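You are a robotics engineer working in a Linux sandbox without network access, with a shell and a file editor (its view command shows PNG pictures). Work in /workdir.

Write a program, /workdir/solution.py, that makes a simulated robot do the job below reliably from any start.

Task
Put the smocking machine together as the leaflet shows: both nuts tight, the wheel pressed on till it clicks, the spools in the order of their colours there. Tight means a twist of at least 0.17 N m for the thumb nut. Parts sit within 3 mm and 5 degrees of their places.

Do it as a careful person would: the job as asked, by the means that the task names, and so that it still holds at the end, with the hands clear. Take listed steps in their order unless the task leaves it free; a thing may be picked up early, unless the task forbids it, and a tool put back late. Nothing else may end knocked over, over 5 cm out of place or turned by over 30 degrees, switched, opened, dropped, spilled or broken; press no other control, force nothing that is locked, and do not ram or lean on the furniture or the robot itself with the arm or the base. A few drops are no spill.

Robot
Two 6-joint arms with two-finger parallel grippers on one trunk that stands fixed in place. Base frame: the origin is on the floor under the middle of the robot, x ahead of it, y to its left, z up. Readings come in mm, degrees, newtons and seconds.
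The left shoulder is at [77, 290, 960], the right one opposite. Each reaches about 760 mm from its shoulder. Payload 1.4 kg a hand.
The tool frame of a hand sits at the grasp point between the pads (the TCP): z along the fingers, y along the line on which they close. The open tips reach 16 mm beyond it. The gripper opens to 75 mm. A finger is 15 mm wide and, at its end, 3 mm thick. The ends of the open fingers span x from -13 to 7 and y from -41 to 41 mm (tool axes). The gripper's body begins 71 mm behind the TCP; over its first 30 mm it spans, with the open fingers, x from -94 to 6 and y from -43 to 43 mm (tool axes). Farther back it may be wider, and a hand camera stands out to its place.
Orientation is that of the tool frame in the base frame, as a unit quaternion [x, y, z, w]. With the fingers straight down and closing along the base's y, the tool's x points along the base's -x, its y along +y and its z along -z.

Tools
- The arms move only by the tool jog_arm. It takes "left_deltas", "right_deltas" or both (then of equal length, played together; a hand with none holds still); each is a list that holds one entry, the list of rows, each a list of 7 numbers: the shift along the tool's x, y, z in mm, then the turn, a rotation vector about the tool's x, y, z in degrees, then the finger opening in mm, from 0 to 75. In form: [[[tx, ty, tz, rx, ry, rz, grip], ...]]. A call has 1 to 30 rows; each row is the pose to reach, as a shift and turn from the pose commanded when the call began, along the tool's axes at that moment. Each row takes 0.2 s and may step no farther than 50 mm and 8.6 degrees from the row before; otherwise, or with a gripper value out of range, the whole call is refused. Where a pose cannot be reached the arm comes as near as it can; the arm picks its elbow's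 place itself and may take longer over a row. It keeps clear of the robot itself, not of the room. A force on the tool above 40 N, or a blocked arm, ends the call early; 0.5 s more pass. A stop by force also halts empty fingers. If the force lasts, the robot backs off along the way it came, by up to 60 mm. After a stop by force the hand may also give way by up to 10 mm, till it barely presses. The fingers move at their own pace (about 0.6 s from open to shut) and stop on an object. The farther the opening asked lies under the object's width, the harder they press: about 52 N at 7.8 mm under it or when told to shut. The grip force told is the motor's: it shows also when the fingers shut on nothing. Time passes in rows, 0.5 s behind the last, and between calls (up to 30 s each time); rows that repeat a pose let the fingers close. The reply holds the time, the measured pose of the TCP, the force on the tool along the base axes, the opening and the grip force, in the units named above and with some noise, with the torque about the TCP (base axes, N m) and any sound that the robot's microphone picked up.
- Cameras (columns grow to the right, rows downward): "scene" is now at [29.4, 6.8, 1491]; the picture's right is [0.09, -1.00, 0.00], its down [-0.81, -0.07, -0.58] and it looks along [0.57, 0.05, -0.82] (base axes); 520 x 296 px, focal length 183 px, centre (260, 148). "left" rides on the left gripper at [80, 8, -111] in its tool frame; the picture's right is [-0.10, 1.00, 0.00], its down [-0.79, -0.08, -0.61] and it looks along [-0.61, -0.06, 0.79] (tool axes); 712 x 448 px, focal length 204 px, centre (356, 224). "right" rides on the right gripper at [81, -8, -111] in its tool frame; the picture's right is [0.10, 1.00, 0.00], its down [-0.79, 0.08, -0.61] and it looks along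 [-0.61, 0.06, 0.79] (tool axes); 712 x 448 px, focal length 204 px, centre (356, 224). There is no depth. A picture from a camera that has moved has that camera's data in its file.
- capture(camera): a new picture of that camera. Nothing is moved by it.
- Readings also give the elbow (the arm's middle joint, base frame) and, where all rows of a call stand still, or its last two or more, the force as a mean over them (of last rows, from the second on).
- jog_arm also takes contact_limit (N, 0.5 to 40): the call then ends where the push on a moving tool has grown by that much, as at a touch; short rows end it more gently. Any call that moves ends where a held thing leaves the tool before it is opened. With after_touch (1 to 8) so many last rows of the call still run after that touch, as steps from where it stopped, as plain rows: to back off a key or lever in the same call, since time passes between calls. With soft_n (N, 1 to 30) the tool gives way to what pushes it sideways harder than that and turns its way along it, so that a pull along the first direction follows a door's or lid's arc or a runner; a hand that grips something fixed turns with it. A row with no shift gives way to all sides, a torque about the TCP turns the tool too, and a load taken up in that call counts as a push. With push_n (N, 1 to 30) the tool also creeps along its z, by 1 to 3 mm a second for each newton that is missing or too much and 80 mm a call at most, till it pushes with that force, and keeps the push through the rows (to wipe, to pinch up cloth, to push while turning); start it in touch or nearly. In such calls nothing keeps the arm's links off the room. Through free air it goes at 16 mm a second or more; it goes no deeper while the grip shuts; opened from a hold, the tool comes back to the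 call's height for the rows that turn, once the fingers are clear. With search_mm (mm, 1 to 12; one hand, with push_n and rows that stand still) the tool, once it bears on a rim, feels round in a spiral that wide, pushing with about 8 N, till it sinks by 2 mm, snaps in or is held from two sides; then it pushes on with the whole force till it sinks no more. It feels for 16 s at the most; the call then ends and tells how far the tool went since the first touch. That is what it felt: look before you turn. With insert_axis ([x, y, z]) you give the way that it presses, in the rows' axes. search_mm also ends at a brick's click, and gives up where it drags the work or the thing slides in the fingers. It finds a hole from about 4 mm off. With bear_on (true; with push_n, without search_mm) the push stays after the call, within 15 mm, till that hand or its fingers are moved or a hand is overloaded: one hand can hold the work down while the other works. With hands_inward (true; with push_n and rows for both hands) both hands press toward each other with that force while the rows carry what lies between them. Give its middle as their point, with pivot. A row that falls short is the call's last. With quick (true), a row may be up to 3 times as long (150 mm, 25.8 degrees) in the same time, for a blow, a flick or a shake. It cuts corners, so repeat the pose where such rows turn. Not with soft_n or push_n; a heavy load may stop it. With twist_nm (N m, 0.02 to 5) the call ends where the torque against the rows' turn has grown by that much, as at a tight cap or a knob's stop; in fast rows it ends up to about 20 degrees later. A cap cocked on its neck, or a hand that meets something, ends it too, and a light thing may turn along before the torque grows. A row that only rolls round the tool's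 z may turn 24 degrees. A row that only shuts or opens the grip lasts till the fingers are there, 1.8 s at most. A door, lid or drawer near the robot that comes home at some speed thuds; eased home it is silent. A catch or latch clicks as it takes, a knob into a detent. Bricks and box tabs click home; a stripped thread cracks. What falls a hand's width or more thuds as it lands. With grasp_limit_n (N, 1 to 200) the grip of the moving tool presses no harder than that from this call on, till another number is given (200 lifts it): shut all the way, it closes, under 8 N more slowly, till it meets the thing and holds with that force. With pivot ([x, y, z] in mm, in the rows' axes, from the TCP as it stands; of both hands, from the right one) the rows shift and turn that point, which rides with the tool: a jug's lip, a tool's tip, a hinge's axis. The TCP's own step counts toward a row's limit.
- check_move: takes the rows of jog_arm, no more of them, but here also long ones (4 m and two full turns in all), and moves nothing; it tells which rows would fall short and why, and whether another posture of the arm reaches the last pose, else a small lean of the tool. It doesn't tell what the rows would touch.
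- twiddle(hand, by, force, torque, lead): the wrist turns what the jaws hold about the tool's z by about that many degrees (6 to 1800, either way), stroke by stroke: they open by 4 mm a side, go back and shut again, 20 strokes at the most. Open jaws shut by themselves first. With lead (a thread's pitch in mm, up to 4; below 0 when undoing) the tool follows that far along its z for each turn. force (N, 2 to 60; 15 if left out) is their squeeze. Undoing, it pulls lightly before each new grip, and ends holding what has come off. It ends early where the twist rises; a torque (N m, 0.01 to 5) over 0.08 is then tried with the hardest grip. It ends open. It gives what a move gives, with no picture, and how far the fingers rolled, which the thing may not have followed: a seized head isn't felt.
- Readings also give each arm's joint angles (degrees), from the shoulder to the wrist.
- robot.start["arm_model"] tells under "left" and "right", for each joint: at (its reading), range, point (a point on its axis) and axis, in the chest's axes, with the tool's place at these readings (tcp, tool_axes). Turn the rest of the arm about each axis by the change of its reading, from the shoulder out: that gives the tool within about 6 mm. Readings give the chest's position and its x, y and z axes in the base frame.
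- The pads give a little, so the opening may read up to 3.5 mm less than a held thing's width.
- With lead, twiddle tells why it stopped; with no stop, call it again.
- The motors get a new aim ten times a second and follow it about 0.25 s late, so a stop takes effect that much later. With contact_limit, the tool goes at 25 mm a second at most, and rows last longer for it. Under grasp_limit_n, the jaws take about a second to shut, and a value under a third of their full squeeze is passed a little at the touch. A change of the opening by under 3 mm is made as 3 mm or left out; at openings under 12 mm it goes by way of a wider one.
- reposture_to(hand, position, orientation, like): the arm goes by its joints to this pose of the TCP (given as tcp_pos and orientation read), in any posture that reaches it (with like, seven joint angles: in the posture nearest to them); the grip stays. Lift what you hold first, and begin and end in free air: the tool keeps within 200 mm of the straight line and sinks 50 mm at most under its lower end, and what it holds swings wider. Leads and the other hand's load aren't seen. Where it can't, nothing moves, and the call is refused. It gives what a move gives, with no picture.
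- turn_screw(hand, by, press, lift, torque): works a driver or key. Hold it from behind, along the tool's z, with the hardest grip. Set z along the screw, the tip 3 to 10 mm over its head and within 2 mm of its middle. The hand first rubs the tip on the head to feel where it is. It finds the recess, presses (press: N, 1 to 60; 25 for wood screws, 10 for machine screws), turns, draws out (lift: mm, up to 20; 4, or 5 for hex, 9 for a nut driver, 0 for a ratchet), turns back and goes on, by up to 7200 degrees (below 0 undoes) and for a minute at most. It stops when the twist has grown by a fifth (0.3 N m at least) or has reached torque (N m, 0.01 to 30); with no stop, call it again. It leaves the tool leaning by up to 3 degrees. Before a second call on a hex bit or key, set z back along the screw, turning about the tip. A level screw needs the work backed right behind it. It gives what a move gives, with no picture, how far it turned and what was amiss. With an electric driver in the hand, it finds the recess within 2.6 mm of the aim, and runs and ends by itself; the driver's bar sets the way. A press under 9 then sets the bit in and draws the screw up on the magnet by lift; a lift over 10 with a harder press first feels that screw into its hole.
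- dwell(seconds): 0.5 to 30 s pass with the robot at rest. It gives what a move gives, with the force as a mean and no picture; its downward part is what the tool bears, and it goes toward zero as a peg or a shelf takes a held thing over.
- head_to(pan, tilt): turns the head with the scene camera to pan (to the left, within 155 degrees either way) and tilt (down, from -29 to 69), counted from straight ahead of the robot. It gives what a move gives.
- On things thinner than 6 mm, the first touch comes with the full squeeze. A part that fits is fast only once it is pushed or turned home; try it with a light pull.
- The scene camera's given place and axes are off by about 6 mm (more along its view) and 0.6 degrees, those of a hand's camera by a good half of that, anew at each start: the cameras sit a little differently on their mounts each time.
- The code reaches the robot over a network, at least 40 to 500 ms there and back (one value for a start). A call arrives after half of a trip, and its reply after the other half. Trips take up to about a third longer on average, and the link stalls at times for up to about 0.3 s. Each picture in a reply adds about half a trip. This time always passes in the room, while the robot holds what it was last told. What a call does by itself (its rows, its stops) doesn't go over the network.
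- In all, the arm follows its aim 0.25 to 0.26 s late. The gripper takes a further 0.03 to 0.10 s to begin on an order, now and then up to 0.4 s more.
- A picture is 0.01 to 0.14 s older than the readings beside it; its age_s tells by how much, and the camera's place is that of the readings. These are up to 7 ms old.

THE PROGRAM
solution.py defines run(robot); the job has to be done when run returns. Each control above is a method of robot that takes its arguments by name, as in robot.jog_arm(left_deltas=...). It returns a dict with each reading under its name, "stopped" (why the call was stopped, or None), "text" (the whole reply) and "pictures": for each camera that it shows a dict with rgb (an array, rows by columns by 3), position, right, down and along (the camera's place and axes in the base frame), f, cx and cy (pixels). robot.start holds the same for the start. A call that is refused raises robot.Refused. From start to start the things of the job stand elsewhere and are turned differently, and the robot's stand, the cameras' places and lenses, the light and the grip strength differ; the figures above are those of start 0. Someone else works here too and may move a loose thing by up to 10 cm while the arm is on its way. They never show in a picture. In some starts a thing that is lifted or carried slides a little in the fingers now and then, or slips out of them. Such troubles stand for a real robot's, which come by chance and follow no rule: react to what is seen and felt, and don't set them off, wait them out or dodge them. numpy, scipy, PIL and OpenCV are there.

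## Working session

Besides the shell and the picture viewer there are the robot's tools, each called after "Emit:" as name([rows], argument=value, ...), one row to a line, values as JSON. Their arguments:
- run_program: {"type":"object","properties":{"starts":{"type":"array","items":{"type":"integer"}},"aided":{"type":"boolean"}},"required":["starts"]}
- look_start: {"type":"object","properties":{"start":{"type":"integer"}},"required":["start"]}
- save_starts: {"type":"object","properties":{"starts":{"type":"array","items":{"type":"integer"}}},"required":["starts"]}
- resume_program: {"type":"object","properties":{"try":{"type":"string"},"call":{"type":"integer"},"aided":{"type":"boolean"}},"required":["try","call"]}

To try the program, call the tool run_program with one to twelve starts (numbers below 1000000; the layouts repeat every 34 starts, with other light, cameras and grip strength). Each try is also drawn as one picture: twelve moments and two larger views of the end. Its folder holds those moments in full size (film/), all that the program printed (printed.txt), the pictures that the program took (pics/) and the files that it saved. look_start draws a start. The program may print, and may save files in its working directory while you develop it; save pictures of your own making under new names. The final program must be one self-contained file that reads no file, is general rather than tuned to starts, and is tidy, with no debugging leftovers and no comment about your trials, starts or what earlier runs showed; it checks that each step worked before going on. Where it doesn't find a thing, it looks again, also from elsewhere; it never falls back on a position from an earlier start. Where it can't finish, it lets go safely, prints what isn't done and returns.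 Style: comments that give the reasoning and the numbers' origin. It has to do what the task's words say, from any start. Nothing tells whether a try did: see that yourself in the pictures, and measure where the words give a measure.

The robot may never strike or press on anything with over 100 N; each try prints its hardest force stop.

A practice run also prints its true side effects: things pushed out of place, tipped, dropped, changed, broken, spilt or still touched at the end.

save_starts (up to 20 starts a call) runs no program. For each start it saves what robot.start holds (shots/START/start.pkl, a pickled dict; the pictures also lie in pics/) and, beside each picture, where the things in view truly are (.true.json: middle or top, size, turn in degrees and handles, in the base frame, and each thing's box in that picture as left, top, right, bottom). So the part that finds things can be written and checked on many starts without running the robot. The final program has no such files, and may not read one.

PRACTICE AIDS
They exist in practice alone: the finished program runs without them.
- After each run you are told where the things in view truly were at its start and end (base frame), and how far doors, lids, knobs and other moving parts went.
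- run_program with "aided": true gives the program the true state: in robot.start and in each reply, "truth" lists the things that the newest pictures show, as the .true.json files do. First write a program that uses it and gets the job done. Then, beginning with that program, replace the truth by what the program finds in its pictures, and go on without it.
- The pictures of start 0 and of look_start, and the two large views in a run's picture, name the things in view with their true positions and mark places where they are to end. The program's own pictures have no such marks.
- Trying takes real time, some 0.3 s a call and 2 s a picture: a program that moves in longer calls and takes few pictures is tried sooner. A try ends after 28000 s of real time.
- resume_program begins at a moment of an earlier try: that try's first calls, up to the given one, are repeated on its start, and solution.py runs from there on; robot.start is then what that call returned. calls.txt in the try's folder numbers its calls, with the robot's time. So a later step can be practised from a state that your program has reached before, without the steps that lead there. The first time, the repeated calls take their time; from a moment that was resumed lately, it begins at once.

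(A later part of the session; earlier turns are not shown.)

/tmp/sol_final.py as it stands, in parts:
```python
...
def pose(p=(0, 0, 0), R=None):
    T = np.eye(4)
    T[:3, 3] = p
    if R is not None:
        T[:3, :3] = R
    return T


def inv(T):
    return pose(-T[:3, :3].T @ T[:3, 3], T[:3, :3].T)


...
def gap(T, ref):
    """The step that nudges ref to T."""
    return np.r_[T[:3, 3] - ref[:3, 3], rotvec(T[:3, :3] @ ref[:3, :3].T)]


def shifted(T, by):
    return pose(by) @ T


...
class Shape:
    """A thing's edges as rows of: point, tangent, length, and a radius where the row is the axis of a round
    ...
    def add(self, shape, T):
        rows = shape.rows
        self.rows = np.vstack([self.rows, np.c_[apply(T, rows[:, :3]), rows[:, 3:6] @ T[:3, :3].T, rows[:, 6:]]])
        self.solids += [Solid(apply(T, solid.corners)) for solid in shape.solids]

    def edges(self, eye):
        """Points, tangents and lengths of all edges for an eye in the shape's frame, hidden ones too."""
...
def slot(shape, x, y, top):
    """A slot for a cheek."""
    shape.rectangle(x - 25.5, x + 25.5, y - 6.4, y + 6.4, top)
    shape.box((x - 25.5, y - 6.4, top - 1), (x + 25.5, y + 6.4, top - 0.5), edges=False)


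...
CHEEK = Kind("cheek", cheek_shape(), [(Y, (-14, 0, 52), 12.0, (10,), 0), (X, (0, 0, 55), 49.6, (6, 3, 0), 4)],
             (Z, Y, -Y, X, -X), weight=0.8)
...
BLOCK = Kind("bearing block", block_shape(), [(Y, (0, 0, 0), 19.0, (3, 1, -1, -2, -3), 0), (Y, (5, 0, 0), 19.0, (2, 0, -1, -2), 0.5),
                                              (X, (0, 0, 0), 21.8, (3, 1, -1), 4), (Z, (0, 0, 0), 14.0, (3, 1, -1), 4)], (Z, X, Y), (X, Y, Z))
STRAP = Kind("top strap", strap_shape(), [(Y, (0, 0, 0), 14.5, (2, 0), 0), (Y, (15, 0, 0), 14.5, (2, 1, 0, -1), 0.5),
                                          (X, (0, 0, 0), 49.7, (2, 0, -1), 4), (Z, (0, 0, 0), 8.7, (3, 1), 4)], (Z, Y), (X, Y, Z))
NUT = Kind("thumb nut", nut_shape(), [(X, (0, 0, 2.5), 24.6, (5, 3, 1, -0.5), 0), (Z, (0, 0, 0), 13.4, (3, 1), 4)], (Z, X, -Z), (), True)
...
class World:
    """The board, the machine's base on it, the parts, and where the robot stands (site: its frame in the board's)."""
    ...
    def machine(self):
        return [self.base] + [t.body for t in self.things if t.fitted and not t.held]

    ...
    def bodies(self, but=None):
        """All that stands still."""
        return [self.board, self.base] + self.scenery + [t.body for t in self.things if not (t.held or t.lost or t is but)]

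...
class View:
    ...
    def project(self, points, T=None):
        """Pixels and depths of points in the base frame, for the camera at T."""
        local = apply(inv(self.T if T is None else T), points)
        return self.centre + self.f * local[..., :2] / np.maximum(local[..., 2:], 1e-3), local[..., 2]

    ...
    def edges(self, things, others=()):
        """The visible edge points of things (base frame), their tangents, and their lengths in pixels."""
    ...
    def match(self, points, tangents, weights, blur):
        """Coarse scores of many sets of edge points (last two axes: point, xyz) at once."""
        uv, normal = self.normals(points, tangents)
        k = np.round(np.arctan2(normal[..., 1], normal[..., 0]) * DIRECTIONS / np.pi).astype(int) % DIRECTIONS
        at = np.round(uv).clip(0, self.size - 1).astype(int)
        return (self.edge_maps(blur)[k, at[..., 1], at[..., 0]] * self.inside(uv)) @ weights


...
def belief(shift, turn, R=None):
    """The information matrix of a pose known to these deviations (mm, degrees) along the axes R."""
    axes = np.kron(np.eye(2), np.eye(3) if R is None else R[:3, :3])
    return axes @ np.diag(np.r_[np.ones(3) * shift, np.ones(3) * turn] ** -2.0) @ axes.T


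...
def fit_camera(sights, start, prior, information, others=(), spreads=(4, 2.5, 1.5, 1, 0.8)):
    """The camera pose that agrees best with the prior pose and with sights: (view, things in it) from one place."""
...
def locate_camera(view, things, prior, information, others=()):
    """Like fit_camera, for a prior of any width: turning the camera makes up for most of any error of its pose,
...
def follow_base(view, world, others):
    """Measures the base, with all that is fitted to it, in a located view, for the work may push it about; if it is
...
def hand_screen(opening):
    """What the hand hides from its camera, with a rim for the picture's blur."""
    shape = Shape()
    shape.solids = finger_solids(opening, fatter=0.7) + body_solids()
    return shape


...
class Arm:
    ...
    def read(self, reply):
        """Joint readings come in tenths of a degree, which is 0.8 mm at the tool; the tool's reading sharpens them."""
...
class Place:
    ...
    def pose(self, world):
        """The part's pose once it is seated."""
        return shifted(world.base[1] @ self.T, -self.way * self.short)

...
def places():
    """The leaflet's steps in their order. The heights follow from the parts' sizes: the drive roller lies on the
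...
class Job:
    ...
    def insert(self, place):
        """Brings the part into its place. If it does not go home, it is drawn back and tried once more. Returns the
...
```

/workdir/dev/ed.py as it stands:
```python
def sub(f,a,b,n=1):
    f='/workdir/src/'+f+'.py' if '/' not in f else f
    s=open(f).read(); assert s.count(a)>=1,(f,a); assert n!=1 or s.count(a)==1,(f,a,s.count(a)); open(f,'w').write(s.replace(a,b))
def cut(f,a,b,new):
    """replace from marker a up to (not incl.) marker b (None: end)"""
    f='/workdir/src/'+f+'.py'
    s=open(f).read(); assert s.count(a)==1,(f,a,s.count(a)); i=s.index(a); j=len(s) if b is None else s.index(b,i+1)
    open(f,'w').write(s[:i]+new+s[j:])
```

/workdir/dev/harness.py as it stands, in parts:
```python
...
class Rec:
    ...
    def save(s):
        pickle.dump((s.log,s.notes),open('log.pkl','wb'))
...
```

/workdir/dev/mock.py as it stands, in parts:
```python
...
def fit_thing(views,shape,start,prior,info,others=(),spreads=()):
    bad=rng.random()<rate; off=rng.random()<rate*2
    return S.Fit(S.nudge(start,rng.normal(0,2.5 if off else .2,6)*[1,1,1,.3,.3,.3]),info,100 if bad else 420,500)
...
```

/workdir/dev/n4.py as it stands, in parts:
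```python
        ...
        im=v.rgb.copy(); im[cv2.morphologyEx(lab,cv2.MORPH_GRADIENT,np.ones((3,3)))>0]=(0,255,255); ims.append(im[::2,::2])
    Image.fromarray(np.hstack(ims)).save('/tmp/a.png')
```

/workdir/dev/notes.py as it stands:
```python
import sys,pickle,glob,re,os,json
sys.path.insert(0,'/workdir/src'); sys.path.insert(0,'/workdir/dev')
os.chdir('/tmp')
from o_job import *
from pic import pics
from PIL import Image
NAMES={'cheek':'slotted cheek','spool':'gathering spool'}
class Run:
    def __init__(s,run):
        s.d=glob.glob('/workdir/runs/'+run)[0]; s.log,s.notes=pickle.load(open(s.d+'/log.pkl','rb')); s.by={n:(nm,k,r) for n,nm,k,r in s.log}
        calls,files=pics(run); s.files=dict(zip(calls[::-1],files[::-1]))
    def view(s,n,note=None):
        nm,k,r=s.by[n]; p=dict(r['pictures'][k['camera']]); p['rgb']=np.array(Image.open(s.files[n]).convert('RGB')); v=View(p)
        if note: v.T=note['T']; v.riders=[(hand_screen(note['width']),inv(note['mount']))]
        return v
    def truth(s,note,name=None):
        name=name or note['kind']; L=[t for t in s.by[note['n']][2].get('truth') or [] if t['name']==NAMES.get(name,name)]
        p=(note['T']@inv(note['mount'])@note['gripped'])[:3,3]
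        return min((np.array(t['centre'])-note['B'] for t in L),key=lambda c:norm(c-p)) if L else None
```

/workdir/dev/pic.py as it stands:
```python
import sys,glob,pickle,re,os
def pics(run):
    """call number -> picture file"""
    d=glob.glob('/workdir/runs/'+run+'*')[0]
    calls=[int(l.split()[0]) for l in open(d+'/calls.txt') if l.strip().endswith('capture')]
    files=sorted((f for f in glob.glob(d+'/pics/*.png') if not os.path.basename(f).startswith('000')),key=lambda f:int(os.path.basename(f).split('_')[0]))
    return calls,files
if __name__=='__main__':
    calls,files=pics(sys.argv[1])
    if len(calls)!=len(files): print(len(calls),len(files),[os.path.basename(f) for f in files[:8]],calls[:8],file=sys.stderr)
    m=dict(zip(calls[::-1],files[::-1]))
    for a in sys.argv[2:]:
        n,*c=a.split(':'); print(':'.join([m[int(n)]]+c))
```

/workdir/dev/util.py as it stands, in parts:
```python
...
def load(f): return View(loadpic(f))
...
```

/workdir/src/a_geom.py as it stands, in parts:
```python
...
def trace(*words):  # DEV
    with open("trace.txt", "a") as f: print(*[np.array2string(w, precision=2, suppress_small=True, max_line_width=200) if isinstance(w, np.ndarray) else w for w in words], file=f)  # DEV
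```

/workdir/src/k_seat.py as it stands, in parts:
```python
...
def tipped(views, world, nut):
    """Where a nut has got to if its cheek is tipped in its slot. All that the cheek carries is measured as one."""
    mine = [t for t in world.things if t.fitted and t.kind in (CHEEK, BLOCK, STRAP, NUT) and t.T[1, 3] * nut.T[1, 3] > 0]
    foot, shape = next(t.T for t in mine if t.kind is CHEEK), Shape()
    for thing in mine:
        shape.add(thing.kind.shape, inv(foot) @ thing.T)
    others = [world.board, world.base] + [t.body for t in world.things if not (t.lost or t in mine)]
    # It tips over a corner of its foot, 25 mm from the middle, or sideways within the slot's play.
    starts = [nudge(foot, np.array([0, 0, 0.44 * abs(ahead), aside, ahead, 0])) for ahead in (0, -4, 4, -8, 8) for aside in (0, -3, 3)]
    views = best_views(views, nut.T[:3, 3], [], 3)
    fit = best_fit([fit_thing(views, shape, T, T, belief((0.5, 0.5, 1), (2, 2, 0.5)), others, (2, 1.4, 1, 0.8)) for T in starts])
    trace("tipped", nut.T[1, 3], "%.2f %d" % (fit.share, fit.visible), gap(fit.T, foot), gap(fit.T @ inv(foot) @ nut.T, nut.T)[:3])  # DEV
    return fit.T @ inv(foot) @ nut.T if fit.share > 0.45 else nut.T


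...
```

```bash
cd /workdir; sed -n '1,/^class Thing/p' src/d_parts.py
```

```text
from c_shape import *
# ----------------------------------------------------------------------------
# The kit, as measured in close pictures. All places are in the board's frame: its origin is under the middle of
# the machine's base, x runs away from the robot, y to the left, and z is the height over the floor
# ----------------------------------------------------------------------------

TABLE, MAT, BASE = 740.0, 749.1, 765.0  # heights of the three surfaces
BOARD = np.array([[-190.0, -400.0], [130.0, 400.0]])
SLOT_X, SLOT_Y = 25.0, 85.0  # middles of the base's two slots
PIN_X, PIN_Y, PIN_TOP = -47.0, (80.0, 40.0, 0.0, -40.0, -80.0), 787.0  # the spools' pins, from the left
CHEEK_FOOT = 753.0  # height of a seated cheek's bottom
CHEEK_HEIGHT, CHEEK_SLOT, STUD_X, STUD_TOP = 67.0, 28.0, 16.5, 84.5  # in the cheek's own frame
JOURNAL, SHOULDER = 6.0, 99.0  # a roller's bearing radius, and where the drive roller steps down for the wheel
LYING = rot(X, 90)  # lays a round part's axis (its z) along -y


def slot(shape, x, y, top):
    """A slot for a cheek."""
    shape.rectangle(x - 25.5, x + 25.5, y - 6.4, y + 6.4, top)
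    shape.box((x - 25.5, y - 6.4, top - 1), (x + 25.5, y + 6.4, top - 0.5), edges=False)


def board_shape():
    s = Shape(2.5)
    s.box((*BOARD[0], TABLE), (*BOARD[1], MAT), edges=False)
    s.rectangle(-185.1, 124.9, -395.1, 395.1, MAT)
    s.box((10, 180, MAT), (90, 320, 760.9))  # the cheeks' rack
    s.box((-155, -340, MAT), (-95.2, -300, 758.9))  # the wheel's stand
    for side in (1, -1):
        slot(s, 50, 250 + side * 35, 760.9)
        s.box((-13.5, side * 83 - 255, MAT), (83.5, side * 83 - 245, 767))  # the rollers' cradle
    s.pitch = 1.0
    for y in PIN_Y:
        s.rod((-130, 200 + 1.25 * y, 0), Z, 1.9, MAT, 761.2, (False, True))  # pegs for spare spools
    return s


def base_shape():
    s = Shape(2.5)
    s.box((-70, -100, MAT), (70, 100, BASE))
    for side in (1, -1):
        slot(s, SLOT_X, side * SLOT_Y, BASE)
    s.pitch = 1.0
    for y in PIN_Y:
        s.rod((PIN_X, y, 0), Z, 2.4, BASE, PIN_TOP, (False, True))
    return s


def leaflet_shape():
    """The leaflet on its easel. The origin is under the middle of its lower edge, at the table's height."""
    s = Shape(4.0)
    s.loop(on_leaflet([(-210, 0), (210, 0), (210, 300), (-210, 300)]))
    s.pitch = 1.5
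    s.line(*on_leaflet([(-76, 33), (-6, 11.5)]))  # the base in the drawing of the finished machine
    s.line(*on_leaflet([(-6, 11.5), (15, 29.5)]))
    s.solids.append(Solid(np.vstack([on_leaflet([(-210, 300), (210, 300), (-210, 0), (210, 0)]), box_corners((0, -210, 0), (193, 210, 1))])))
    return s


def on_leaflet(places):
    """Points of the leaflet, given in mm to the right and up from the middle of its lower edge. It leans by 30 degrees."""
    return np.asarray(places, float) @ [-Y, rot(Y, 30) @ Z] + Z * 5.4


def cheek_shape():
    s, top, low = Shape(), CHEEK_HEIGHT - 0.2, CHEEK_SLOT - 0.2
    s.prism([(-24.8, 0), (24.8, 0), (24.8, top), (6.4, top), (6.4, low), (-6.4, low), (-6.4, top), (-24.8, top)], -5.9, 5.9)
    for x0, x1, z in ((-24.8, -6.4, top), (6.4, 24.8, top), (-24.8, 24.8, low)):
        s.box((x0, -5.9, 0), (x1, 5.9, z), edges=False)
    s.rod((STUD_X, 0, 0), Z, 2.9, top, STUD_TOP)
    s.rod((-STUD_X, 0, 0), Z, 2.65, top, 74.7)
    return s


def roller_shape(drive):
    s = Shape(1.5)
    s.rod(0 * Z, Z, 12.65, -73, 73)
    s.rod(0 * Z, Z, 5.9, -94, -73, (True, False))
    s.rod(0 * Z, Z, 5.9, 73, SHOULDER if drive else 94, (False, True))
    if drive:
        s.rod(0 * Z, Z, 3.8, SHOULDER, 112.3, (False, True))
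    return s


def block_shape():
    s = Shape(0.7)
    s.box((-10.9, 7, -7), (10.9, 9.4, 7))
    s.box((-10.9, -9.4, -7), (10.9, -7, 7))
    s.box((-5.8, -7, -7), (5.8, 7, 7))
    return s


def strap_shape():
    s = Shape(0.7)
    s.box((-24.85, -7.2, -4.35), (24.85, 7.2, 4.35))
    for x, z in itertools.product((STUD_X, -STUD_X), (4.35, -4.35)):
        s.rim((x, 0, z), Z, 3.5)
    return s


def nut_shape():
    s = Shape(0.7)
    s.rod(0 * Z, Z, 12.3, -1.8, 6.7)
    s.rod(0 * Z, Z, 6.0, -6.7, -1.8, (True, False))
    for z in (6.7, -6.7):
        s.rim(z * Z, Z, 3.5)
    return s


def wheel_shape():
    s = Shape()
    s.rod(0 * Z, Z, 21.9, -7.1, 7.1)
    s.rim(-7.4 * Z, Z, 4.2)
    return s


def spool_shape():
    s = Shape(0.7)
    s.rod(0 * Z, Z, 11.1, -14.3, 14.3, (False, False))
    for z in (15, -15):
        s.rod(0 * Z, Z, 11.8, *sorted((z, z * 14.3 / 15)))
        s.rim(z * Z, Z, 3.5)
    return s


class Kind:
    """A sort of part.
    grips: closing axis, point between the pads, width, how far the tips may reach past that point (best first), cost;
    rests: the axes that point up when it lies still, the usual one first;
    flips: the axes about which half a turn leaves it the same, as any turn about z does for a round part;
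    weight in N."""

    def __init__(self, name, shape, grips, rests, flips=(), round_part=False, weight=0.2):
        self.name, self.shape, self.round, self.weight = name, shape, round_part, weight
        self.rests = [swing(up, Z) for up in rests]
        self.flips = [np.eye(3)] + [rot(axis, 180) for axis in flips]
        spins = [rot(Z, a) for a in range(0, 360, 10)] if round_part else [np.eye(3)]
        self.alike = np.array([pose(R=flip @ spin) for flip in self.flips for spin in spins])
        self.corners, self.cloud = np.vstack([shape.corners() @ spin for spin in spins[:3]]), shape.cloud(3.0)
        grasps = []  # the tool's pose in the part's frame, coming from all round each closing axis
        for axis, point, width, depths, cost in grips:
            for y, angle, depth in itertools.product((axis, -axis), range(0, 360, 5), depths):
                z = rot(axis, angle) @ np.roll(axis, 1)
                T = pose(point, np.c_[np.cross(y, z), y, z]) @ pose(Z * depth - TIP_MIDDLE)
                grasps.append((T, width, cost + 0.25 * abs(depths[0] - depth)))
        self.grasps, self.widths, self.costs = map(np.array, zip(*grasps))
        Kind.known[name] = self  # DEV

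    known = {}  # DEV
    def __reduce__(self): return (kind_named, (self.name,))  # DEV

    def resting(self, R, x, y, level):
        """Its pose when it is turned by R and its lowest point is at that level."""
        return pose((x, y, level - (self.corners @ R[2]).min()), R)

    def upright(self, T):
        """Whether at the pose T it lies the usual way up."""
        return ((T @ self.alike)[:, 2, :3] @ self.rests[0][2]).max() > 0.99


def kind_named(name): return Kind.known[name]  # DEV
TIP_MIDDLE = np.array([1.75, 0, 16])  # the middle of the fingers' end edge, in the tool frame
CHEEK = Kind("cheek", cheek_shape(), [(Y, (-14, 0, 52), 12.0, (10,), 0), (X, (0, 0, 55), 49.6, (6, 3, 0), 4)],
             (Z, Y, -Y, X, -X), weight=0.8)
DRIVE_ROLLER = Kind("drive roller", roller_shape(True), [(X, (0, 0, 0), 25.3, (9, 6, 4), 0)], (X,), (), True, 3.0)
TOP_ROLLER = Kind("top roller", roller_shape(False), [(X, (0, 0, 0), 25.3, (9, 6, 4), 0)], (X,), (X,), True, 3.0)
# Blocks and straps go in right beside a roller's end, whose crest the fingers pass best if they hold them off the middle.
BLOCK = Kind("bearing block", block_shape(), [(Y, (0, 0, 0), 19.0, (3, 1, -1, -2, -3), 0), (Y, (5, 0, 0), 19.0, (2, 0, -1, -2), 0.5),
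                                              (X, (0, 0, 0), 21.8, (3, 1, -1), 4), (Z, (0, 0, 0), 14.0, (3, 1, -1), 4)], (Z, X, Y), (X, Y, Z))
STRAP = Kind("top strap", strap_shape(), [(Y, (0, 0, 0), 14.5, (2, 0), 0), (Y, (15, 0, 0), 14.5, (2, 1, 0, -1), 0.5),
                                          (X, (0, 0, 0), 49.7, (2, 0, -1), 4), (Z, (0, 0, 0), 8.7, (3, 1), 4)], (Z, Y), (X, Y, Z))
NUT = Kind("thumb nut", nut_shape(), [(X, (0, 0, 2.5), 24.6, (5, 3, 1, -0.5), 0), (Z, (0, 0, 0), 13.4, (3, 1), 4)], (Z, X, -Z), (), True)
WHEEL = Kind("hand wheel", wheel_shape(), [(X, (0, 0, 0), 44.0, (5, 3, 1), 0)], (X, Z, -Z), (), True, 0.3)
SPOOL = Kind("spool", spool_shape(), [(X, (0, 0, 0), 23.0, (4, 1, -2), 0)], (Z, X), (X,), True)
ROLLERS = (DRIVE_ROLLER, TOP_ROLLER)
PARTS = {CHEEK: 2, DRIVE_ROLLER: 1, BLOCK: 2, TOP_ROLLER: 1, STRAP: 2, NUT: 2, WHEEL: 1, SPOOL: 5}
# How a part sits in the board's rack, cradle or stand. Whether it is there is for the pictures to tell.
HOLDERS = [(CHEEK, pose((50, 215, 751))), (CHEEK, pose((50, 285, 751))), (DRIVE_ROLLER, pose((0, -250, 766.8), LYING)),
           (TOP_ROLLER, pose((70, -250, 766.8), LYING)), (WHEEL, pose((-123.5, -320, 773.1), LYING))]


class Thing:
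```

```bash
cd /workdir; cp -r src old/src8; cat > dev/sc.py <<'E'
from notes import *
def timeline(R):
    out=[]
    for l in open(R.d+'/trace.txt'):
        m=re.match(r'DONE (.*) (\d+) [\d.]+$',l)
        if m: out.append((int(m[2]),m[1]))
    return out
def scene(R,n,extra=()):
    """located view and world with the parts fitted by then"""
    arm=R.by[n][1]['camera']; v=R.view(n); nt=next(x for x in R.notes if x['arm']==arm); site=pose(-nt['B']); w=World(site)
    width=[r[arm+'_gripper_width'] for m,_,_,r in R.log if m<=n and arm+'_gripper_width' in r][-1]
    v.riders=[(hand_screen(width),inv(nt['mount']))]; v.mount=nt['mount']; v.B=nt['B']
    last=min(R.notes,key=lambda x:abs(x['n']-n)); w.base=(w.base[0],last['base'])
    names=[nm for m,nm in timeline(R) if m<n]+list(extra); w.places={p.name:p for p in places()}
    for p in w.places.values():
        if p.name in names:
            t=next(t for t in w.things if t.kind is p.kind and t.lost); t.lost=False; t.fitted=True; t.T=w.base[1]@p.T; p.thing=t; p.done=True
    info=belief(12,4); prior=site@v.told
    f=locate_camera(v,[w.board]+w.machine(),prior,info); v.T=f.T
    f=fit_camera([(v,[w.board])],f.T,f.T,belief(0.5,0.2),w.machine(),(1.5,1,.8)); v.T=f.T; v.share=f.share
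    follow_base(v,w,[]); v.T=fit_camera([(v,[w.board]+w.machine())],v.T,prior,info,[],(1.5,1,.8)).T; v.located=True
    return v,w
E
cat > dev/s1.py <<'E'
from sc import *
import __main__
out=[]
for d in sorted(glob.glob('/workdir/runs/03[34]_*')):
    if not os.path.exists(d+'/trace.txt'): continue
    L=open(d+'/trace.txt').read().split('\n'); R=None; cur=[]; side=None
    for l in L:
        m=re.match(r'nut ([\d.]+) \[(.*)\] #(\d+)',l)
        if m: cur.append((int(m[3]),float(m[1]),np.array(m[2].split(),float),l))
        m=re.match(r'(DONE|TROUBLE) (\w+ thumb nut)',l)
        if m and cur:
            R=R or Run(os.path.basename(d))
            for c,tag in ((cur[0],'first'),(cur[-1],'last')):
                v,w=scene(R,c[0]); v.maps={}
                out.append(dict(run=os.path.basename(d),n=c[0],name=m[2],end=m[1],tag=tag,old=c[2],line=c[3],T=v.T,base=w.base[1],share=v.share))
            cur=[]
    print(d,len(out),flush=True)
pickle.dump(out,open('/tmp/nutset.pkl','wb'))
E
export OMP_NUM_THREADS=1; cd dev; time python s1.py | tail -3
```

```text
/workdir/runs/034_start263 72
/workdir/runs/034_start264 76
/workdir/runs/034_start268 80
real	3m11.956s
user	3m1.012s
sys	0m2.781s
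```

```bash
cd /workdir; cat > dev/s2.py <<'E'
import glob,re,numpy as np
# moments of light strokes, by whether the nut followed
A={0:[],1:[]};F=[]
for d in sorted(glob.glob('/workdir/runs/03[234]_*/trace.txt')):
    prev=None;st=None
    for l in open(d):
        m=re.match(r'nut ([\d.]+) \[(.*)\] #(\d+).*yaw (-?\d+)',l)
        if m:
            y=int(m[4]); h=float(m[2].split()[2])
            if st and prev is not None:
                turn=(prev-y)%360
                if st[0]==15: A[int(15<turn<300)].append((st[2],turn,h))
                else: F.append((st[1],st[2],turn if turn<300 else turn-360,h,d[14:26],m[3]))
            prev=y;st=None
        m=re.match(r"  stroke \{'grasp_limit_n': (\d+).*\} ([\d.]+) (-?[\d.]+)",l)
        if m: st=(int(m[1]),float(m[2]),float(m[3]))
        if l.startswith('====='): prev=None
for k in A: a=np.array(A[k]); print(k,len(a),np.percentile(a[:,0],[0,1,10,50,90,99,100]))
a=np.array(A[1]); print(a[a[:,0]>0.15])
print(np.array(A[0]).T)
print('firm with stop but turned>45', [f for f in F if f[0]==1 and f[2]>45][:30])
print('firm stop, heights',np.sort([f[3] for f in F if f[0]==1]))
print(len(F))
E
python dev/s2.py
```

```text
0 48 [-0.08   -0.0283  0.087   0.17    0.23    0.2659  0.28  ]
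1 650 [0.02 0.04 0.06 0.09 0.12 0.18 0.21]
[[ 0.17 71.    0.91]
 [ 0.19 90.    0.94]
 [ 0.18 92.    1.13]
 [ 0.19 90.    1.28]
 [ 0.19 89.    1.05]
 [ 0.2  79.    1.84]
 [ 0.18 80.    0.96]
 [ 0.2  48.    1.13]
 [ 0.21 24.    1.08]
 [ 0.17 44.    0.99]]
[[ 0.1   0.08  0.09  0.12  0.24  0.06  0.12  0.18  0.2   0.25  0.13  0.17
   0.15  0.13  0.15  0.23  0.28  0.17  0.19  0.22  0.19  0.22  0.17  0.17
   0.16  0.18  0.2   0.15  0.15  0.15  0.12  0.15  0.21  0.22  0.24  0.22
   0.03 -0.08  0.11  0.07  0.1   0.19  0.23  0.21  0.19  0.21  0.16  0.15]
 [ 1.    1.    1.    1.    1.    2.    1.    2.    2.    1.    0.    0.
   1.    0.    0.    1.    0.    1.    1.    1.    0.    1.    1.    1.
   0.    0.    1.    9.    1.    0.    6.    2.    2.    1.    0.    1.
   1.    0.    3.    1.    1.    1.    0.    2.    0.    1.    0.    1.  ]
 [ 1.62  1.72  1.66  1.7   1.    0.73  0.66  0.97  1.02  0.99  1.3   1.37
   1.39  1.31  1.22  1.09  0.66  0.77  1.42  1.54  1.36  1.39  0.75  1.33
   1.14  1.08  1.14  1.21  1.04  0.87  1.07  1.    1.71  1.77  1.89  1.93
   1.98  2.34  1.16  0.98  1.    1.02  0.93  0.89  1.22  1.26  1.22  1.17]]
firm with stop but turned>45 [(1.0, -0.17, 54, 0.54, '033_start206', '444'), (1.0, 0.03, 68, 0.43, '033_start222', '580'), (1.0, -0.12, 64, 0.49, '033_start236', '545'), (1.0, -0.21, 52, 1.16, '034_start238', '672'), (1.0, -0.12, 51, 0.57, '034_start253', '514'), (1.0, -0.07, 62, 0.64, '034_start261', '556'), (1.0, -0.02, 67, 0.31, '034_start264', '518')]
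firm stop, heights [0.26 0.31 0.39 0.43 0.49 0.54 0.57 0.6  0.62 0.62 0.64 0.68 0.68 0.81
 0.85 0.86 0.87 0.88 0.89 0.9  0.94 0.94 0.97 0.99 1.02 1.04 1.06 1.08
 1.1  1.16 1.31 1.33 1.34 1.47 1.49 2.05 2.28]
50
```

```bash
cd /workdir; cat > dev/s3.py <<'E'
from sc import *
D=pickle.load(open('/tmp/nutset.pkl','rb')); Rs={}
rows=[]
def build(e):
    R=Rs.setdefault(e['run'],None) or Run(e['run']); Rs[e['run']]=R
    n=e['n']; arm=R.by[n][1]['camera']; v=R.view(n); nt=next(x for x in R.notes if x['arm']==arm); w=World(pose(-nt['B'])); v.T=e['T']
    width=[r[arm+'_gripper_width'] for m,_,_,r in R.log if m<=n and arm+'_gripper_width' in r][-1]
    v.riders=[(hand_screen(width),inv(nt['mount']))]; w.base=(w.base[0],e['base'])
    names=[nm for m,nm in timeline(R) if m<n]+[e['name']]; P={p.name:p for p in places()}
    for p in P.values():
        if p.name in names:
            t=next(t for t in w.things if t.kind is p.kind and t.lost); t.lost=False; t.fitted=True; t.T=w.base[1]@p.T; p.thing=t
    return v,w,P[e['name']]
if __name__=='__main__':
  for e in D:
    v,w,p=build(e); nut=p.thing; home=nut.T; start=shifted(home,Z*e['old'][2]); nut.T=start
    a=fit_thing([v],NUT.shape,start,start,belief(1,1),w.bodies(but=nut))
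    c=fit_thing([v],NUT.shape,start,start,belief((.15,.15,1),1),w.bodies(but=nut))
    mine=[t for t in w.things if t.fitted and t.kind in (CHEEK,BLOCK,STRAP) and t.T[1,3]*nut.T[1,3]>0]
    foot,shape=next(t.T for t in mine if t.kind is CHEEK),Shape()
    for t in mine: shape.add(t.kind.shape,inv(foot)@t.T)
    others=[w.board,w.base]+[t.body for t in w.things if not (t.lost or t in mine)]
    f=fit_thing([v],shape,foot,foot,belief((.2,.2,.2),(2,1,.5)),others,(3,2,1.4,1,.8))
    s2=f.T@inv(foot)@start
    b=fit_thing([v],NUT.shape,s2,s2,belief((.15,.15,1),1),w.bodies(but=nut))
    h=(f.T@inv(foot)@home)
    print(e['run'][4:],e['n'],e['tag'],e['end'][:1],e['old'],gap(a.T,home)[:3].round(1),'C %.1f'%gap(c.T,home)[2],'asm %.2f %d'%(f.share,f.visible),gap(h,home)[:3].round(1),'B %.1f'%gap(b.T,h)[2],'%.2f %.2f'%(a.share,b.share))
    rows.append((e['tag']=='last',e['end']=='DONE',e['old'][2],gap(a.T,home)[2],gap(c.T,home)[2],gap(b.T,h)[2],gap(b.T,home)[2]))
  r=np.array(rows)
  for k in (0,1): s=r[(r[:,0]==k)&(r[:,1]==1),2:]; print(k,len(s),s.mean(0),s.std(0),s.min(0),s.max(0))
E
export OMP_NUM_THREADS=1; cd dev; time python s3.py | grep -v first | cut -c1-150
```

```text
start205 339 last D [ 0.1  -0.59  0.68] [ 0.  -0.6  0.6] C 0.3 asm 0.71 528 [-0.2  0.1  0. ] B 0.2 0.77 0.77
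start205 570 last D [-0.57 -0.85  1.31] [-0.8 -0.6  1.1] C 0.6 asm 0.59 498 [-0.1 -0.1 -0.1] B 0.7 0.74 0.73
start206 444 last D [ 0.24 -0.47  0.54] [ 0.2 -0.5  0.5] C 0.4 asm 0.72 762 [ 0.1 -0.7  0.1] B 0.6 0.73 0.73
start207 399 last D [ 0.05 -0.97  0.81] [ 0.1 -1.1  0.5] C 0.3 asm 0.78 586 [-0.2 -0.5 -0. ] B 0.3 0.86 0.85
start207 525 last D [-1.16 -0.82  1.  ] [ 0.2 -0.   1.4] C 1.5 asm 0.69 554 [ 0.5 -0.5  0.2] B 1.5 0.71 0.62
start216 408 last D [ 0.02 -1.04  0.88] [ 0.1 -1.1  0.9] C 0.3 asm 0.76 543 [-0.   0.3 -0.1] B 0.3 0.87 0.84
start217 422 last D [ 0.04 -0.84  0.66] [ 0.1 -0.8  0.6] C 0.1 asm 0.82 537 [ 0.   0.1 -0.1] B -0.0 0.78 0.80
start217 536 last D [-0.53 -0.37  0.99] [-0.8 -0.3  0.9] C 0.6 asm 0.61 499 [ 0.2 -0.7 -0.2] B 0.8 0.75 0.71
start219 449 last D [-0.02 -1.22  0.87] [-0.  -1.3  0.9] C 0.3 asm 0.78 583 [ 0.1  0.1 -0.1] B 0.3 0.85 0.83
start221 363 last D [ 0.16 -0.81  0.86] [ 0.  -0.9  1.2] C 0.3 asm 0.76 489 [-0.1  0.3  0. ] B 0.4 0.69 0.66
start222 448 last D [-0.22 -0.55  0.9 ] [-0.2 -0.7  1. ] C 0.5 asm 0.78 460 [ 0.   0.2 -0. ] B 0.3 0.75 0.74
start222 580 last D [ 0.34 -0.49  0.43] [ 0.1 -0.6  0.3] C 0.1 asm 0.78 399 [ 0.3  0.4 -0.1] B 0.1 0.82 0.82
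start225 572 last D [-0.66 -1.51  1.34] [-0.7 -1.6  1.3] C 0.8 asm 0.73 711 [-0.3 -0.   0.2] B 0.7 0.72 0.68
start225 740 last D [-0.3  -0.89  0.39] [-0.3 -1.1  0.5] C 0.3 asm 0.71 481 [ 0.  -0.4  0.4] B -0.0 0.79 0.78
start236 545 last D [ 0.05 -0.79  0.49] [ 0.  -0.8  0.5] C 0.3 asm 0.77 744 [-0.1 -1.1  0.4] B 0.3 0.78 0.78
start236 687 last D [-1.16 -0.27  0.94] [-1.2 -0.3  1. ] C 0.8 asm 0.66 605 [ 0.1  0.1 -0. ] B 0.8 0.64 0.63
start238 543 last D [ 0.13 -0.53  0.26] [ 0.2 -0.6  0.3] C -0.0 asm 0.69 508 [-0.1 -0.2  0.2] B -0.0 0.79 0.78
start238 681 last D [-0.08 -0.77  0.66] [ 0.  -0.8  0.5] C 0.3 asm 0.77 372 [ 0.1 -0.5 -0. ] B 0.5 0.71 0.71
start244 408 last D [-0.01 -0.14  0.85] [ 0.1 -0.3  0.9] C 0.8 asm 0.81 514 [-0.1 -0.1  0. ] B 0.8 0.76 0.76
start244 555 last D [-1.2  -0.45  1.47] [-1.4 -0.5  1.4] C 0.7 asm 0.74 519 [ 0.1  0.4 -0.1] B 0.6 0.76 0.71
start246 393 last D [-0.14 -0.88  0.6 ] [-0.1 -1.3  1.1] C 0.1 asm 0.69 603 [-0.4  0.  -0.1] B 0.5 0.66 0.65
start246 559 last D [-0.91 -0.76  1.33] [-0.9 -0.8  1.3] C 0.3 asm 0.71 412 [ 0.  -0.4 -0.1] B 0.7 0.82 0.79
start248 411 last D [-0.58 -0.24  0.62] [-0.4 -0.2  0.6] C 0.6 asm 0.66 457 [ 0.  -0.2  0.1] B 0.7 0.73 0.71
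start248 548 last D [-0.84 -0.31  0.97] [-1.2 -0.5  0.9] C -0.0 asm 0.67 442 [-0.7 -0.5  0.1] B 0.5 0.85 0.84
start253 514 last D [ 0.26 -0.8   0.57] [ 0.2 -0.8  0.6] C 0.2 asm 0.73 595 [ 0.3 -0.1 -0.1] B 0.3 0.83 0.82
start253 677 last D [-2.1  -0.16  0.94] [-2.2 -0.2  1. ] C 0.6 asm 0.64 661 [ 0.1  0.  -0.1] B 0.6 0.73 0.63
start255 515 last D [-0.26 -0.5   0.68] [-0.1 -0.5  0.7] C 0.4 asm 0.77 504 [-0.1  0.   0. ] B 0.3 0.72 0.72
start255 649 last T [-0.95 -0.94  2.05] [-1.  -0.8  1.5] C 0.5 asm 0.70 444 [-0.  -0.2 -0.1] B 0.7 0.79 0.75
start255 673 last T [0.29 1.04 2.34] [ 1.5 -0.2  3. ] C 3.6 asm 0.43 444 [-0.1 -0.3  0. ] B 3.9 0.29 0.28
start255 707 last T [ 2.71 -1.05  3.06] [ 2.3 -1.6  3.4] C 4.0 asm 0.43 442 [-0.  -0.5  0. ] B 4.4 0.38 0.26
start255 735 last T [ 2.59 -1.06  2.9 ] [ 2.3 -1.6  3.4] C 4.4 asm 0.41 444 [-0.1 -0.5  0. ] B 4.8 0.37 0.27
start255 763 last T [0.73 1.06 3.05] [0.3 0.6 3.4] C 3.9 asm 0.43 445 [-0.1 -0.5  0.1] B 4.6 0.31 0.29
start257 386 last D [-0.27 -1.27  0.99] [-0.2 -1.2  1.1] C 0.1 asm 0.81 462 [ 0.1 -0.1 -0. ] B 0.2 0.79 0.77
start257 536 last D [ 0.07 -1.24  1.  ] [ 0.1 -1.4  1. ] C 0.2 asm 0.82 364 [ 0.1 -0.4  0. ] B 0.4 0.83 0.82
start261 556 last D [ 0.04 -0.96  0.64] [-0.1 -1.   0.7] C 0.5 asm 0.72 732 [ 0.  -0.8  0.2] B 0.5 0.75 0.74
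start261 703 last D [-1.01 -0.57  0.89] [-0.9 -0.7  0.9] C 0.7 asm 0.59 574 [ 0.3 -0.4 -0.1] B 0.7 0.54 0.53
start264 408 last D [ 0.16 -0.52  0.62] [ 0.1 -0.9  0.8] C 0.0 asm 0.73 477 [ 0.2 -0.3  0. ] B 0.3 0.70 0.69
start264 518 last D [0.03 0.31 0.31] [0.2 0.2 0.2] C 0.4 asm 0.60 426 [ 0.2 -0.4 -0. ] B 0.5 0.64 0.63
start268 680 last D [ 0.03 -0.83  0.89] [ 0.1 -1.1  1. ] C 0.4 asm 0.65 552 [-0.1 -0.3  0.1] B 0.4 0.72 0.70
start268 967 last D [-1.18 -0.51  1.49] [-1.3 -0.6  1.6] C 0.7 asm 0.63 442 [-0.5  0.   0. ] B 0.9 0.76 0.74
0 35 [6.83171429 7.05798462 6.6075312  6.39366486 6.44606097] [0.27860351 0.60685691 0.63346621 0.39855405 0.43958429] [6.31       6.2733436  5.949878
1 35 [0.82485714 0.86095231 0.40838315 0.47084853 0.49034039] [0.30480318 0.33922817 0.29779599 0.29536305 0.31184059] [ 0.26        0.17613155 -0.030
real	0m19.700s
user	0m19.042s
sys	0m0.579s
```

```bash
cd /workdir; cat > dev/s4.py <<'E'
from s3 import *
import k_seat,time
k_seat.trace=lambda *a:None
for e in D:
    if e['tag']=='first' and e['end']=='DONE' and e['n']%3: continue
    v,w,p=build(e); nut=p.thing; home=nut.T; nut.T=shifted(home,Z*max(e['old'][2]-0.6,0)); t=time.time()
    s2=tipped([v],w,nut)
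    b=fit_thing([v],NUT.shape,s2,s2,belief((.15,.15,1),1),w.bodies(but=nut))
    print(e['run'][4:],e['n'],e['tag'],e['end'][:1],e['old'],gap(s2,nut.T)[:3].round(1),gap(b.T,home)[:3].round(1),'%.2f %.1fs'%(b.share,time.time()-t),e['line'][e['line'].find('T('):][:20])
    rows.append((e['tag']=='last',e['end']=='DONE',gap(b.T,home)[2]))
r=np.array(rows)
for k in (0,1): s=r[(r[:,0]==k)&(r[:,1]==1),2:]; print(k,len(s),s.mean(0),s.std(0),s.min(0),s.max(0))
E
export OMP_NUM_THREADS=1; cd dev; time python s4.py | cut -c1-150
```

```text
start205 339 last D [ 0.1  -0.59  0.68] [-0.  -0.6  0.5] [ 0.  -0.6  0.7] 0.77 0.6s T(-0.5 0.6 -0.2) yaw
start205 570 last D [-0.57 -0.85  1.31] [ 0.1  0.2 -0.3] [0.  0.2 0.5] 0.73 0.7s T(0.4 1.2 -0.8) yaw 
start206 357 first D [-0.09 -0.89  6.54] [-0.1 -1.1  0.5] [-0.1 -1.1  6.6] 0.79 0.7s T(-0.4 1.0 0.0) yaw 
start206 444 last D [ 0.24 -0.47  0.54] [-0.1 -1.4  0.5] [-0.1 -1.4  0.8] 0.74 0.7s T(0.8 0.1 0.0) yaw -
start207 399 last D [ 0.05 -0.97  0.81] [-0.  -1.1  0.3] [ 0.1 -1.1  0.5] 0.86 0.6s T(-0.4 0.8 -0.2) yaw
start207 525 last D [-1.16 -0.82  1.  ] [-1.  -1.6  1.6] [-1.1 -1.5  2.1] 0.65 0.7s T(1.3 0.3 -0.4) yaw 
start216 408 last D [ 0.02 -1.04  0.88] [ 0.1 -0.6  0.3] [ 0.1 -0.7  0.7] 0.87 0.7s T(0.3 1.1 -0.3) yaw 
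start217 345 first D [ 0.13 -0.98  6.75] [ 0.1 -0.6  0.4] [ 0.  -0.7  6.6] 0.81 0.7s T(0.5 0.9 -0.2) yaw 
start217 422 last D [ 0.04 -0.84  0.66] [ 0.2 -0.3  0.1] [ 0.1 -0.3  0.2] 0.80 0.6s T(-0.4 0.8 -0.1) yaw
start217 465 first D [-0.81 -0.03  7.06] [-0.4 -0.3  0.5] [-0.4 -0.2  7. ] 0.76 0.7s T(0.8 0.6 -0.5) yaw 
start217 536 last D [-0.53 -0.37  0.99] [-0.2 -0.7  0.2] [-0.3 -0.5  0.8] 0.71 0.7s T(0.5 -0.1 -0.4) yaw
start219 449 last D [-0.02 -1.22  0.87] [ 0.1 -0.8  0.4] [ 0.1 -0.9  0.7] 0.84 0.7s T(0.5 1.2 -0.3) yaw 
start221 363 last D [ 0.16 -0.81  0.86] [ 0.2 -0.5  0.4] [ 0.1 -0.5  0.7] 0.73 0.6s T(0.1 0.6 -0.4) yaw 
start222 448 last D [-0.22 -0.55  0.9 ] [0.1 0.2 0. ] [0.  0.1 0.3] 0.74 0.6s T(-0.4 0.5 -0.4) yaw
start222 580 last D [ 0.34 -0.49  0.43] [ 0.3 -0.3  0.1] [ 0.2 -0.3  0.3] 0.81 0.7s T(0.1 0.2 0.1) yaw 7
start225 572 last D [-0.66 -1.51  1.34] [-0.3 -0.3  0.3] [-0.3 -0.4  0.9] 0.71 0.8s T(0.5 1.2 -0.7) yaw 
start225 740 last D [-0.3  -0.89  0.39] [-0.2 -1.1  0.7] [-0.2 -1.1  0.4] 0.79 0.7s T(0.8 0.9 0.2) yaw -
start236 545 last D [ 0.05 -0.79  0.49] [-0.2 -1.7  0.7] [-0.3 -1.7  0.8] 0.80 0.8s T(0.7 0.6 0.1) yaw -
start236 687 last D [-1.16 -0.27  0.94] [-0.3 -0.1  0.4] [-0.3 -0.1  0.8] 0.64 0.7s T(1.7 0.9 -0.4) yaw 
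start238 543 last D [ 0.13 -0.53  0.26] [ 0.2 -1.2  0.7] [ 0.2 -1.2  0.7] 0.80 0.7s T(-0.1 0.3 0.3) yaw 
start238 681 last D [-0.08 -0.77  0.66] [ 0.1 -0.9  0.3] [ 0.  -0.9  0.6] 0.72 0.6s T(0.3 1.1 -0.1) yaw 
start244 408 last D [-0.01 -0.14  0.85] [ 0.  -0.2  0.2] [ 0.1 -0.2  0.8] 0.77 0.6s T(-0.3 0.2 -0.3) yaw
start244 555 last D [-1.2  -0.45  1.47] [ 0.3  0.6 -0.4] [0.3 0.5 0.4] 0.70 0.8s T(1.6 0.9 -0.9) yaw 
start246 393 last D [-0.14 -0.88  0.6 ] [-0.  -1.3  0.7] [-0.1 -1.3  0.8] 0.76 0.8s T(-0.4 0.4 -0.1) yaw
start246 559 last D [-0.91 -0.76  1.33] [ 0.  -0.1 -0.4] [-0.1 -0.1  0.3] 0.78 0.6s T(1.2 1.1 -0.8) yaw 
start248 411 last D [-0.58 -0.24  0.62] [-0.3 -0.2  0.4] [-0.4 -0.2  0.5] 0.72 0.7s T(-0.0 0.1 -0.1) yaw
start248 456 first D [-1.14  0.26  7.05] [-0.2  0.3 -0.3] [-0.3  0.5  6.3] 0.81 0.7s T(1.2 0.6 -0.6) yaw 
start248 548 last D [-0.84 -0.31  0.97] [-0.7 -0.3  0.1] [-0.8 -0.3  0.6] 0.84 0.7s T(0.9 0.2 -0.5) yaw 
start253 514 last D [ 0.26 -0.8   0.57] [ 0.2 -1.   0.5] [ 0.2 -1.   0.7] 0.82 0.8s T(0.4 0.6 -0.0) yaw 
start253 677 last D [-2.1  -0.16  0.94] [-0.   0.1  0. ] [-0.1  0.3  0.3] 0.66 0.8s T(2.1 0.5 -0.4) yaw 
start255 515 last D [-0.26 -0.5   0.68] [-0.2 -0.2  0.2] [-0.2 -0.2  0.4] 0.71 0.6s T(0.1 0.3 -0.1) yaw 
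start255 568 first T [-0.51 -0.45  7.28] [-0.1 -0.1 -0.4] [-0.1 -0.1  6.4] 0.79 0.6s T(1.4 1.2 -0.7) yaw 
start255 649 last T [-0.95 -0.94  2.05] [ 0.4  0.6 -1.4] [ 0.3  0.5 -0.1] 0.73 0.7s T(1.9 1.7 -1.5) yaw 
start255 667 first T [-1.17 -0.96  2.28] [ 0.   0.1 -0.6] [-0.1  0.1  1. ] 0.72 0.7s T(2.1 1.8 -1.7) yaw 
start255 673 last T [0.29 1.04 2.34] [ 0.2 -4.5 -2. ] [ 0.1 -4.5 -0.4] 0.78 0.6s T(-0.3 -5.6 -1.8) ya
start255 707 first T [ 2.71 -1.05  3.06] [ 0.4 -4.3 -2.9] [ 0.3 -4.3 -0.8] 0.78 0.6s T(-2.9 -3.2 -2.5) ya
start255 707 last T [ 2.71 -1.05  3.06] [ 0.4 -4.3 -2.9] [ 0.3 -4.3 -0.8] 0.78 0.7s T(-2.9 -3.2 -2.5) ya
start255 735 first T [ 2.59 -1.06  2.9 ] [ 0.3 -4.3 -2.6] [ 0.2 -4.4 -0.7] 0.76 0.8s T(-2.7 -3.3 -2.3) ya
start255 735 last T [ 2.59 -1.06  2.9 ] [ 0.3 -4.3 -2.6] [ 0.2 -4.4 -0.7] 0.76 0.6s T(-2.7 -3.3 -2.3) ya
start255 763 first T [0.73 1.06 3.05] [ 0.3 -4.1 -2.7] [ 0.3 -4.2 -0.8] 0.76 0.8s T(-0.9 -5.3 -2.5) ya
start255 763 last T [0.73 1.06 3.05] [ 0.3 -4.1 -2.7] [ 0.3 -4.2 -0.8] 0.76 0.6s T(-0.9 -5.3 -2.5) ya
start257 386 last D [-0.27 -1.27  0.99] [ 0.1 -0.3  0. ] [ 0.  -0.3  0.3] 0.77 0.6s T(0.5 -0.0 -0.5) yaw
start257 536 last D [ 0.07 -1.24  1.  ] [ 0.1 -1.   0.4] [ 0.1 -1.   0.8] 0.83 0.7s T(0.3 0.6 -0.5) yaw 
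start261 556 last D [ 0.04 -0.96  0.64] [-0.2 -1.4  0.5] [-0.2 -1.4  0.8] 0.74 0.8s T(0.8 0.3 -0.1) yaw 
start261 609 first D [-0.89 -0.42  6.97] [0. 0. 0.] [ 0.  -0.   7.1] 0.28 0.8s T(2.1 1.2 -0.4) yaw 
start261 703 last D [-1.01 -0.57  0.89] [ 0.1 -0.5  0.1] [ 0.1 -0.4  0.6] 0.54 0.8s T(1.7 0.3 -0.4) yaw 
start264 408 last D [ 0.16 -0.52  0.62] [ 0.1 -0.5  0.4] [ 0.1 -0.6  0.5] 0.70 0.7s T(0.3 0.3 -0.1) yaw 
start264 456 first D [-0.23  0.35  6.6 ] [0.4 0.1 0.4] [0.3 0.2 6.4] 0.68 0.6s T(0.1 0.3 -0.1) yaw 
start264 518 last D [0.03 0.31 0.31] [ 0.1 -0.1  0.2] [ 0.1 -0.   0.4] 0.64 0.6s T(-0.4 -0.3 0.2) yaw
start268 591 first D [ 0.13 -1.08  7.07] [-0.1 -0.9  0.5] [ 0.  -0.9  6.8] 0.72 0.6s T(0.4 1.4 -0.5) yaw 
start268 680 last D [ 0.03 -0.83  0.89] [ 0.  -1.2  0.7] [-0.  -1.2  0.9] 0.77 0.6s T(-0.5 1.2 -0.4) yaw
start268 879 first D [-0.53 -0.54  7.35] [-0.3 -0.1  0.4] [-0.3 -0.1  7.1] 0.78 0.6s T(1.4 0.8 -0.8) yaw 
start268 967 last D [-1.18 -0.51  1.49] [-0.5  0.1 -0.1] [-0.5  0.1  0.8] 0.73 0.6s T(1.0 0.8 -0.9) yaw 
0 8 [6.72313182] [0.29165299] [6.28088312] [7.10887795]
1 35 [0.63616927] [0.33021565] [0.16067424] [2.13933055]
real	0m45.400s
user	0m44.774s
sys	0m0.503s
```

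```bash
cd /workdir; python - <<'E'
import sys; sys.path.insert(0,'dev')
from ed import *
sub('k_seat','''    """Where a nut has got to if its cheek is tipped in its slot. All that the cheek carries is measured as one."""
    mine = [t for t in world.things if t.fitted and t.kind in (CHEEK, BLOCK, STRAP, NUT) and t.T[1, 3] * nut.T[1, 3] > 0]''','''    """Where a nut has got to if its cheek is tipped in its slot. The cheek, its block and its strap are measured as one."""
    mine = [t for t in world.things if t.fitted and t.kind in (CHEEK, BLOCK, STRAP) and t.T[1, 3] * nut.T[1, 3] > 0]''')
sub('k_seat','belief((0.5, 0.5, 1), (2, 2, 0.5)), others, (2, 1.4, 1, 0.8))','belief(0.25, (2, 2, 0.5)), others, (2, 1.4, 1, 0.8))')
E
export OMP_NUM_THREADS=1; cd dev; time python s4.py | cut -c1-120 | grep "start255\|start207\|start261\|start236\|^[01] "
```

```text
start207 399 last D [ 0.05 -0.97  0.81] [-0.1 -0.5 -0. ] [ 0.  -0.5  0.2] 0.85 0.6s T(-0.4 0.8 -0.2) yaw
start207 525 last D [-1.16 -0.82  1.  ] [ 0.5 -0.5  0.2] [ 0.4 -0.5  1.3] 0.70 0.6s T(1.3 0.3 -0.4) yaw 
start236 545 last D [ 0.05 -0.79  0.49] [-0.2 -1.3  0.5] [-0.2 -1.3  0.7] 0.78 0.6s T(0.7 0.6 0.1) yaw -
start236 687 last D [-1.16 -0.27  0.94] [0.  0.  0.1] [-0.   0.1  0.8] 0.63 0.6s T(1.7 0.9 -0.4) yaw 
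start255 515 last D [-0.26 -0.5   0.68] [-0.1  0.   0. ] [-0.2  0.   0.3] 0.72 0.6s T(0.1 0.3 -0.1) yaw 
start255 568 first T [-0.51 -0.45  7.28] [-0.2 -0.5 -0. ] [-0.3 -0.4  6.7] 0.77 0.6s T(1.4 1.2 -0.7) yaw 
start255 649 last T [-0.95 -0.94  2.05] [ 0.  -0.2 -0.1] [-0.2 -0.1  0.6] 0.76 0.6s T(1.9 1.7 -1.5) yaw 
start255 667 first T [-1.17 -0.96  2.28] [-0.2 -0.1  0.1] [-0.3 -0.1  1.3] 0.73 0.6s T(2.1 1.8 -1.7) yaw 
start255 673 last T [0.29 1.04 2.34] [-0.4 -5.5 -0.2] [-0.6 -5.3  0.6] 0.78 0.6s T(-0.3 -5.6 -1.8) ya
start255 707 first T [ 2.71 -1.05  3.06] [-0.3 -5.6 -0.2] [-0.6 -5.4  0.5] 0.79 0.6s T(-2.9 -3.2 -2.5) ya
start255 707 last T [ 2.71 -1.05  3.06] [-0.3 -5.6 -0.2] [-0.6 -5.4  0.5] 0.79 0.5s T(-2.9 -3.2 -2.5) ya
start255 735 first T [ 2.59 -1.06  2.9 ] [-0.3 -5.5 -0.2] [-0.6 -5.4  0.5] 0.77 0.5s T(-2.7 -3.3 -2.3) ya
start255 735 last T [ 2.59 -1.06  2.9 ] [-0.3 -5.5 -0.2] [-0.6 -5.4  0.5] 0.77 0.6s T(-2.7 -3.3 -2.3) ya
start255 763 first T [0.73 1.06 3.05] [-0.4 -5.5 -0.2] [-0.6 -5.4  0.6] 0.77 0.6s T(-0.9 -5.3 -2.5) ya
start255 763 last T [0.73 1.06 3.05] [-0.4 -5.5 -0.2] [-0.6 -5.4  0.6] 0.77 0.6s T(-0.9 -5.3 -2.5) ya
start261 556 last D [ 0.04 -0.96  0.64] [ 0.  -0.8  0.1] [ 0.  -0.8  0.6] 0.74 0.7s T(0.8 0.3 -0.1) yaw 
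start261 609 first D [-0.89 -0.42  6.97] [0. 0. 0.] [ 0.  -0.   7.1] 0.28 0.6s T(2.1 1.2 -0.4) yaw 
start261 703 last D [-1.01 -0.57  0.89] [ 0.2 -0.5  0. ] [ 0.1 -0.5  0.6] 0.52 0.6s T(1.7 0.3 -0.4) yaw 
0 8 [6.56553957] [0.35192167] [6.03770841] [7.10887795]
1 35 [0.43300919] [0.29496669] [-0.10859829] [1.33936124]
real	0m39.413s
user	0m38.754s
sys	0m0.518s
```

```bash
cd /workdir; cat > dev/s5.py <<'E'
from s3 import *
def overlay(v,things,others,c,r=70,sc=4):
    c=v.project(c)[0]; x0=int(np.clip(c[0]-r,0,v.size[0]-2*r)); y0=int(np.clip(c[1]-r,0,v.size[1]-2*r))
    im=cv2.resize(v.rgb[y0:y0+2*r,x0:x0+2*r],None,fx=sc,fy=sc,interpolation=cv2.INTER_CUBIC)
    uv=np.round((v.project(v.edges(things,others)[0])[0]-[x0,y0]+.5)*sc-.5).astype(int); uv=uv[((uv>=0)&(uv<2*r*sc)).all(1)]
    im[uv[:,1],uv[:,0]]=(255,255,0); return im
if __name__=='__main__':
  ims=[]
  for e in D:
    if e['run'].endswith('261') and e['n'] in (609,703):
        v,w,p=build(e); print(e['share'],e['line']); p.thing.T=shifted(p.thing.T,Z*(e['old'][2]-.4)); ims.append(overlay(v,w.machine(),[],p.thing.T[:3,3]))
  Image.fromarray(np.hstack(ims)).save('/tmp/a.png')
E
cd dev; python s5.py; grep -B3 "#609" ../runs/034_start261/trace.txt
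```

```text
0.6069201051822659 nut 0.62 [-0.89 -0.42  6.97] #609 T(2.1 1.2 -0.4) yaw 42 tilt 0
0.8253081824256854 nut 0.55 [-1.01 -0.57  0.89] #703 T(1.7 0.3 -0.4) yaw 16 tilt 0
look left 0.88 946 0.71 2282 [-0.12  0.12  0.65 -0.06  0.09 -0.09]
  base 0.61 1304 [0.26 0.07 0.12] [0.44 0.33 0.05]
look left 0.86 912 0.71 2259 [-0.24  0.14  0.48 -0.1   0.09 -0.06]
nut 0.62 [-0.89 -0.42  6.97] #609 T(2.1 1.2 -0.4) yaw 42 tilt 0
```

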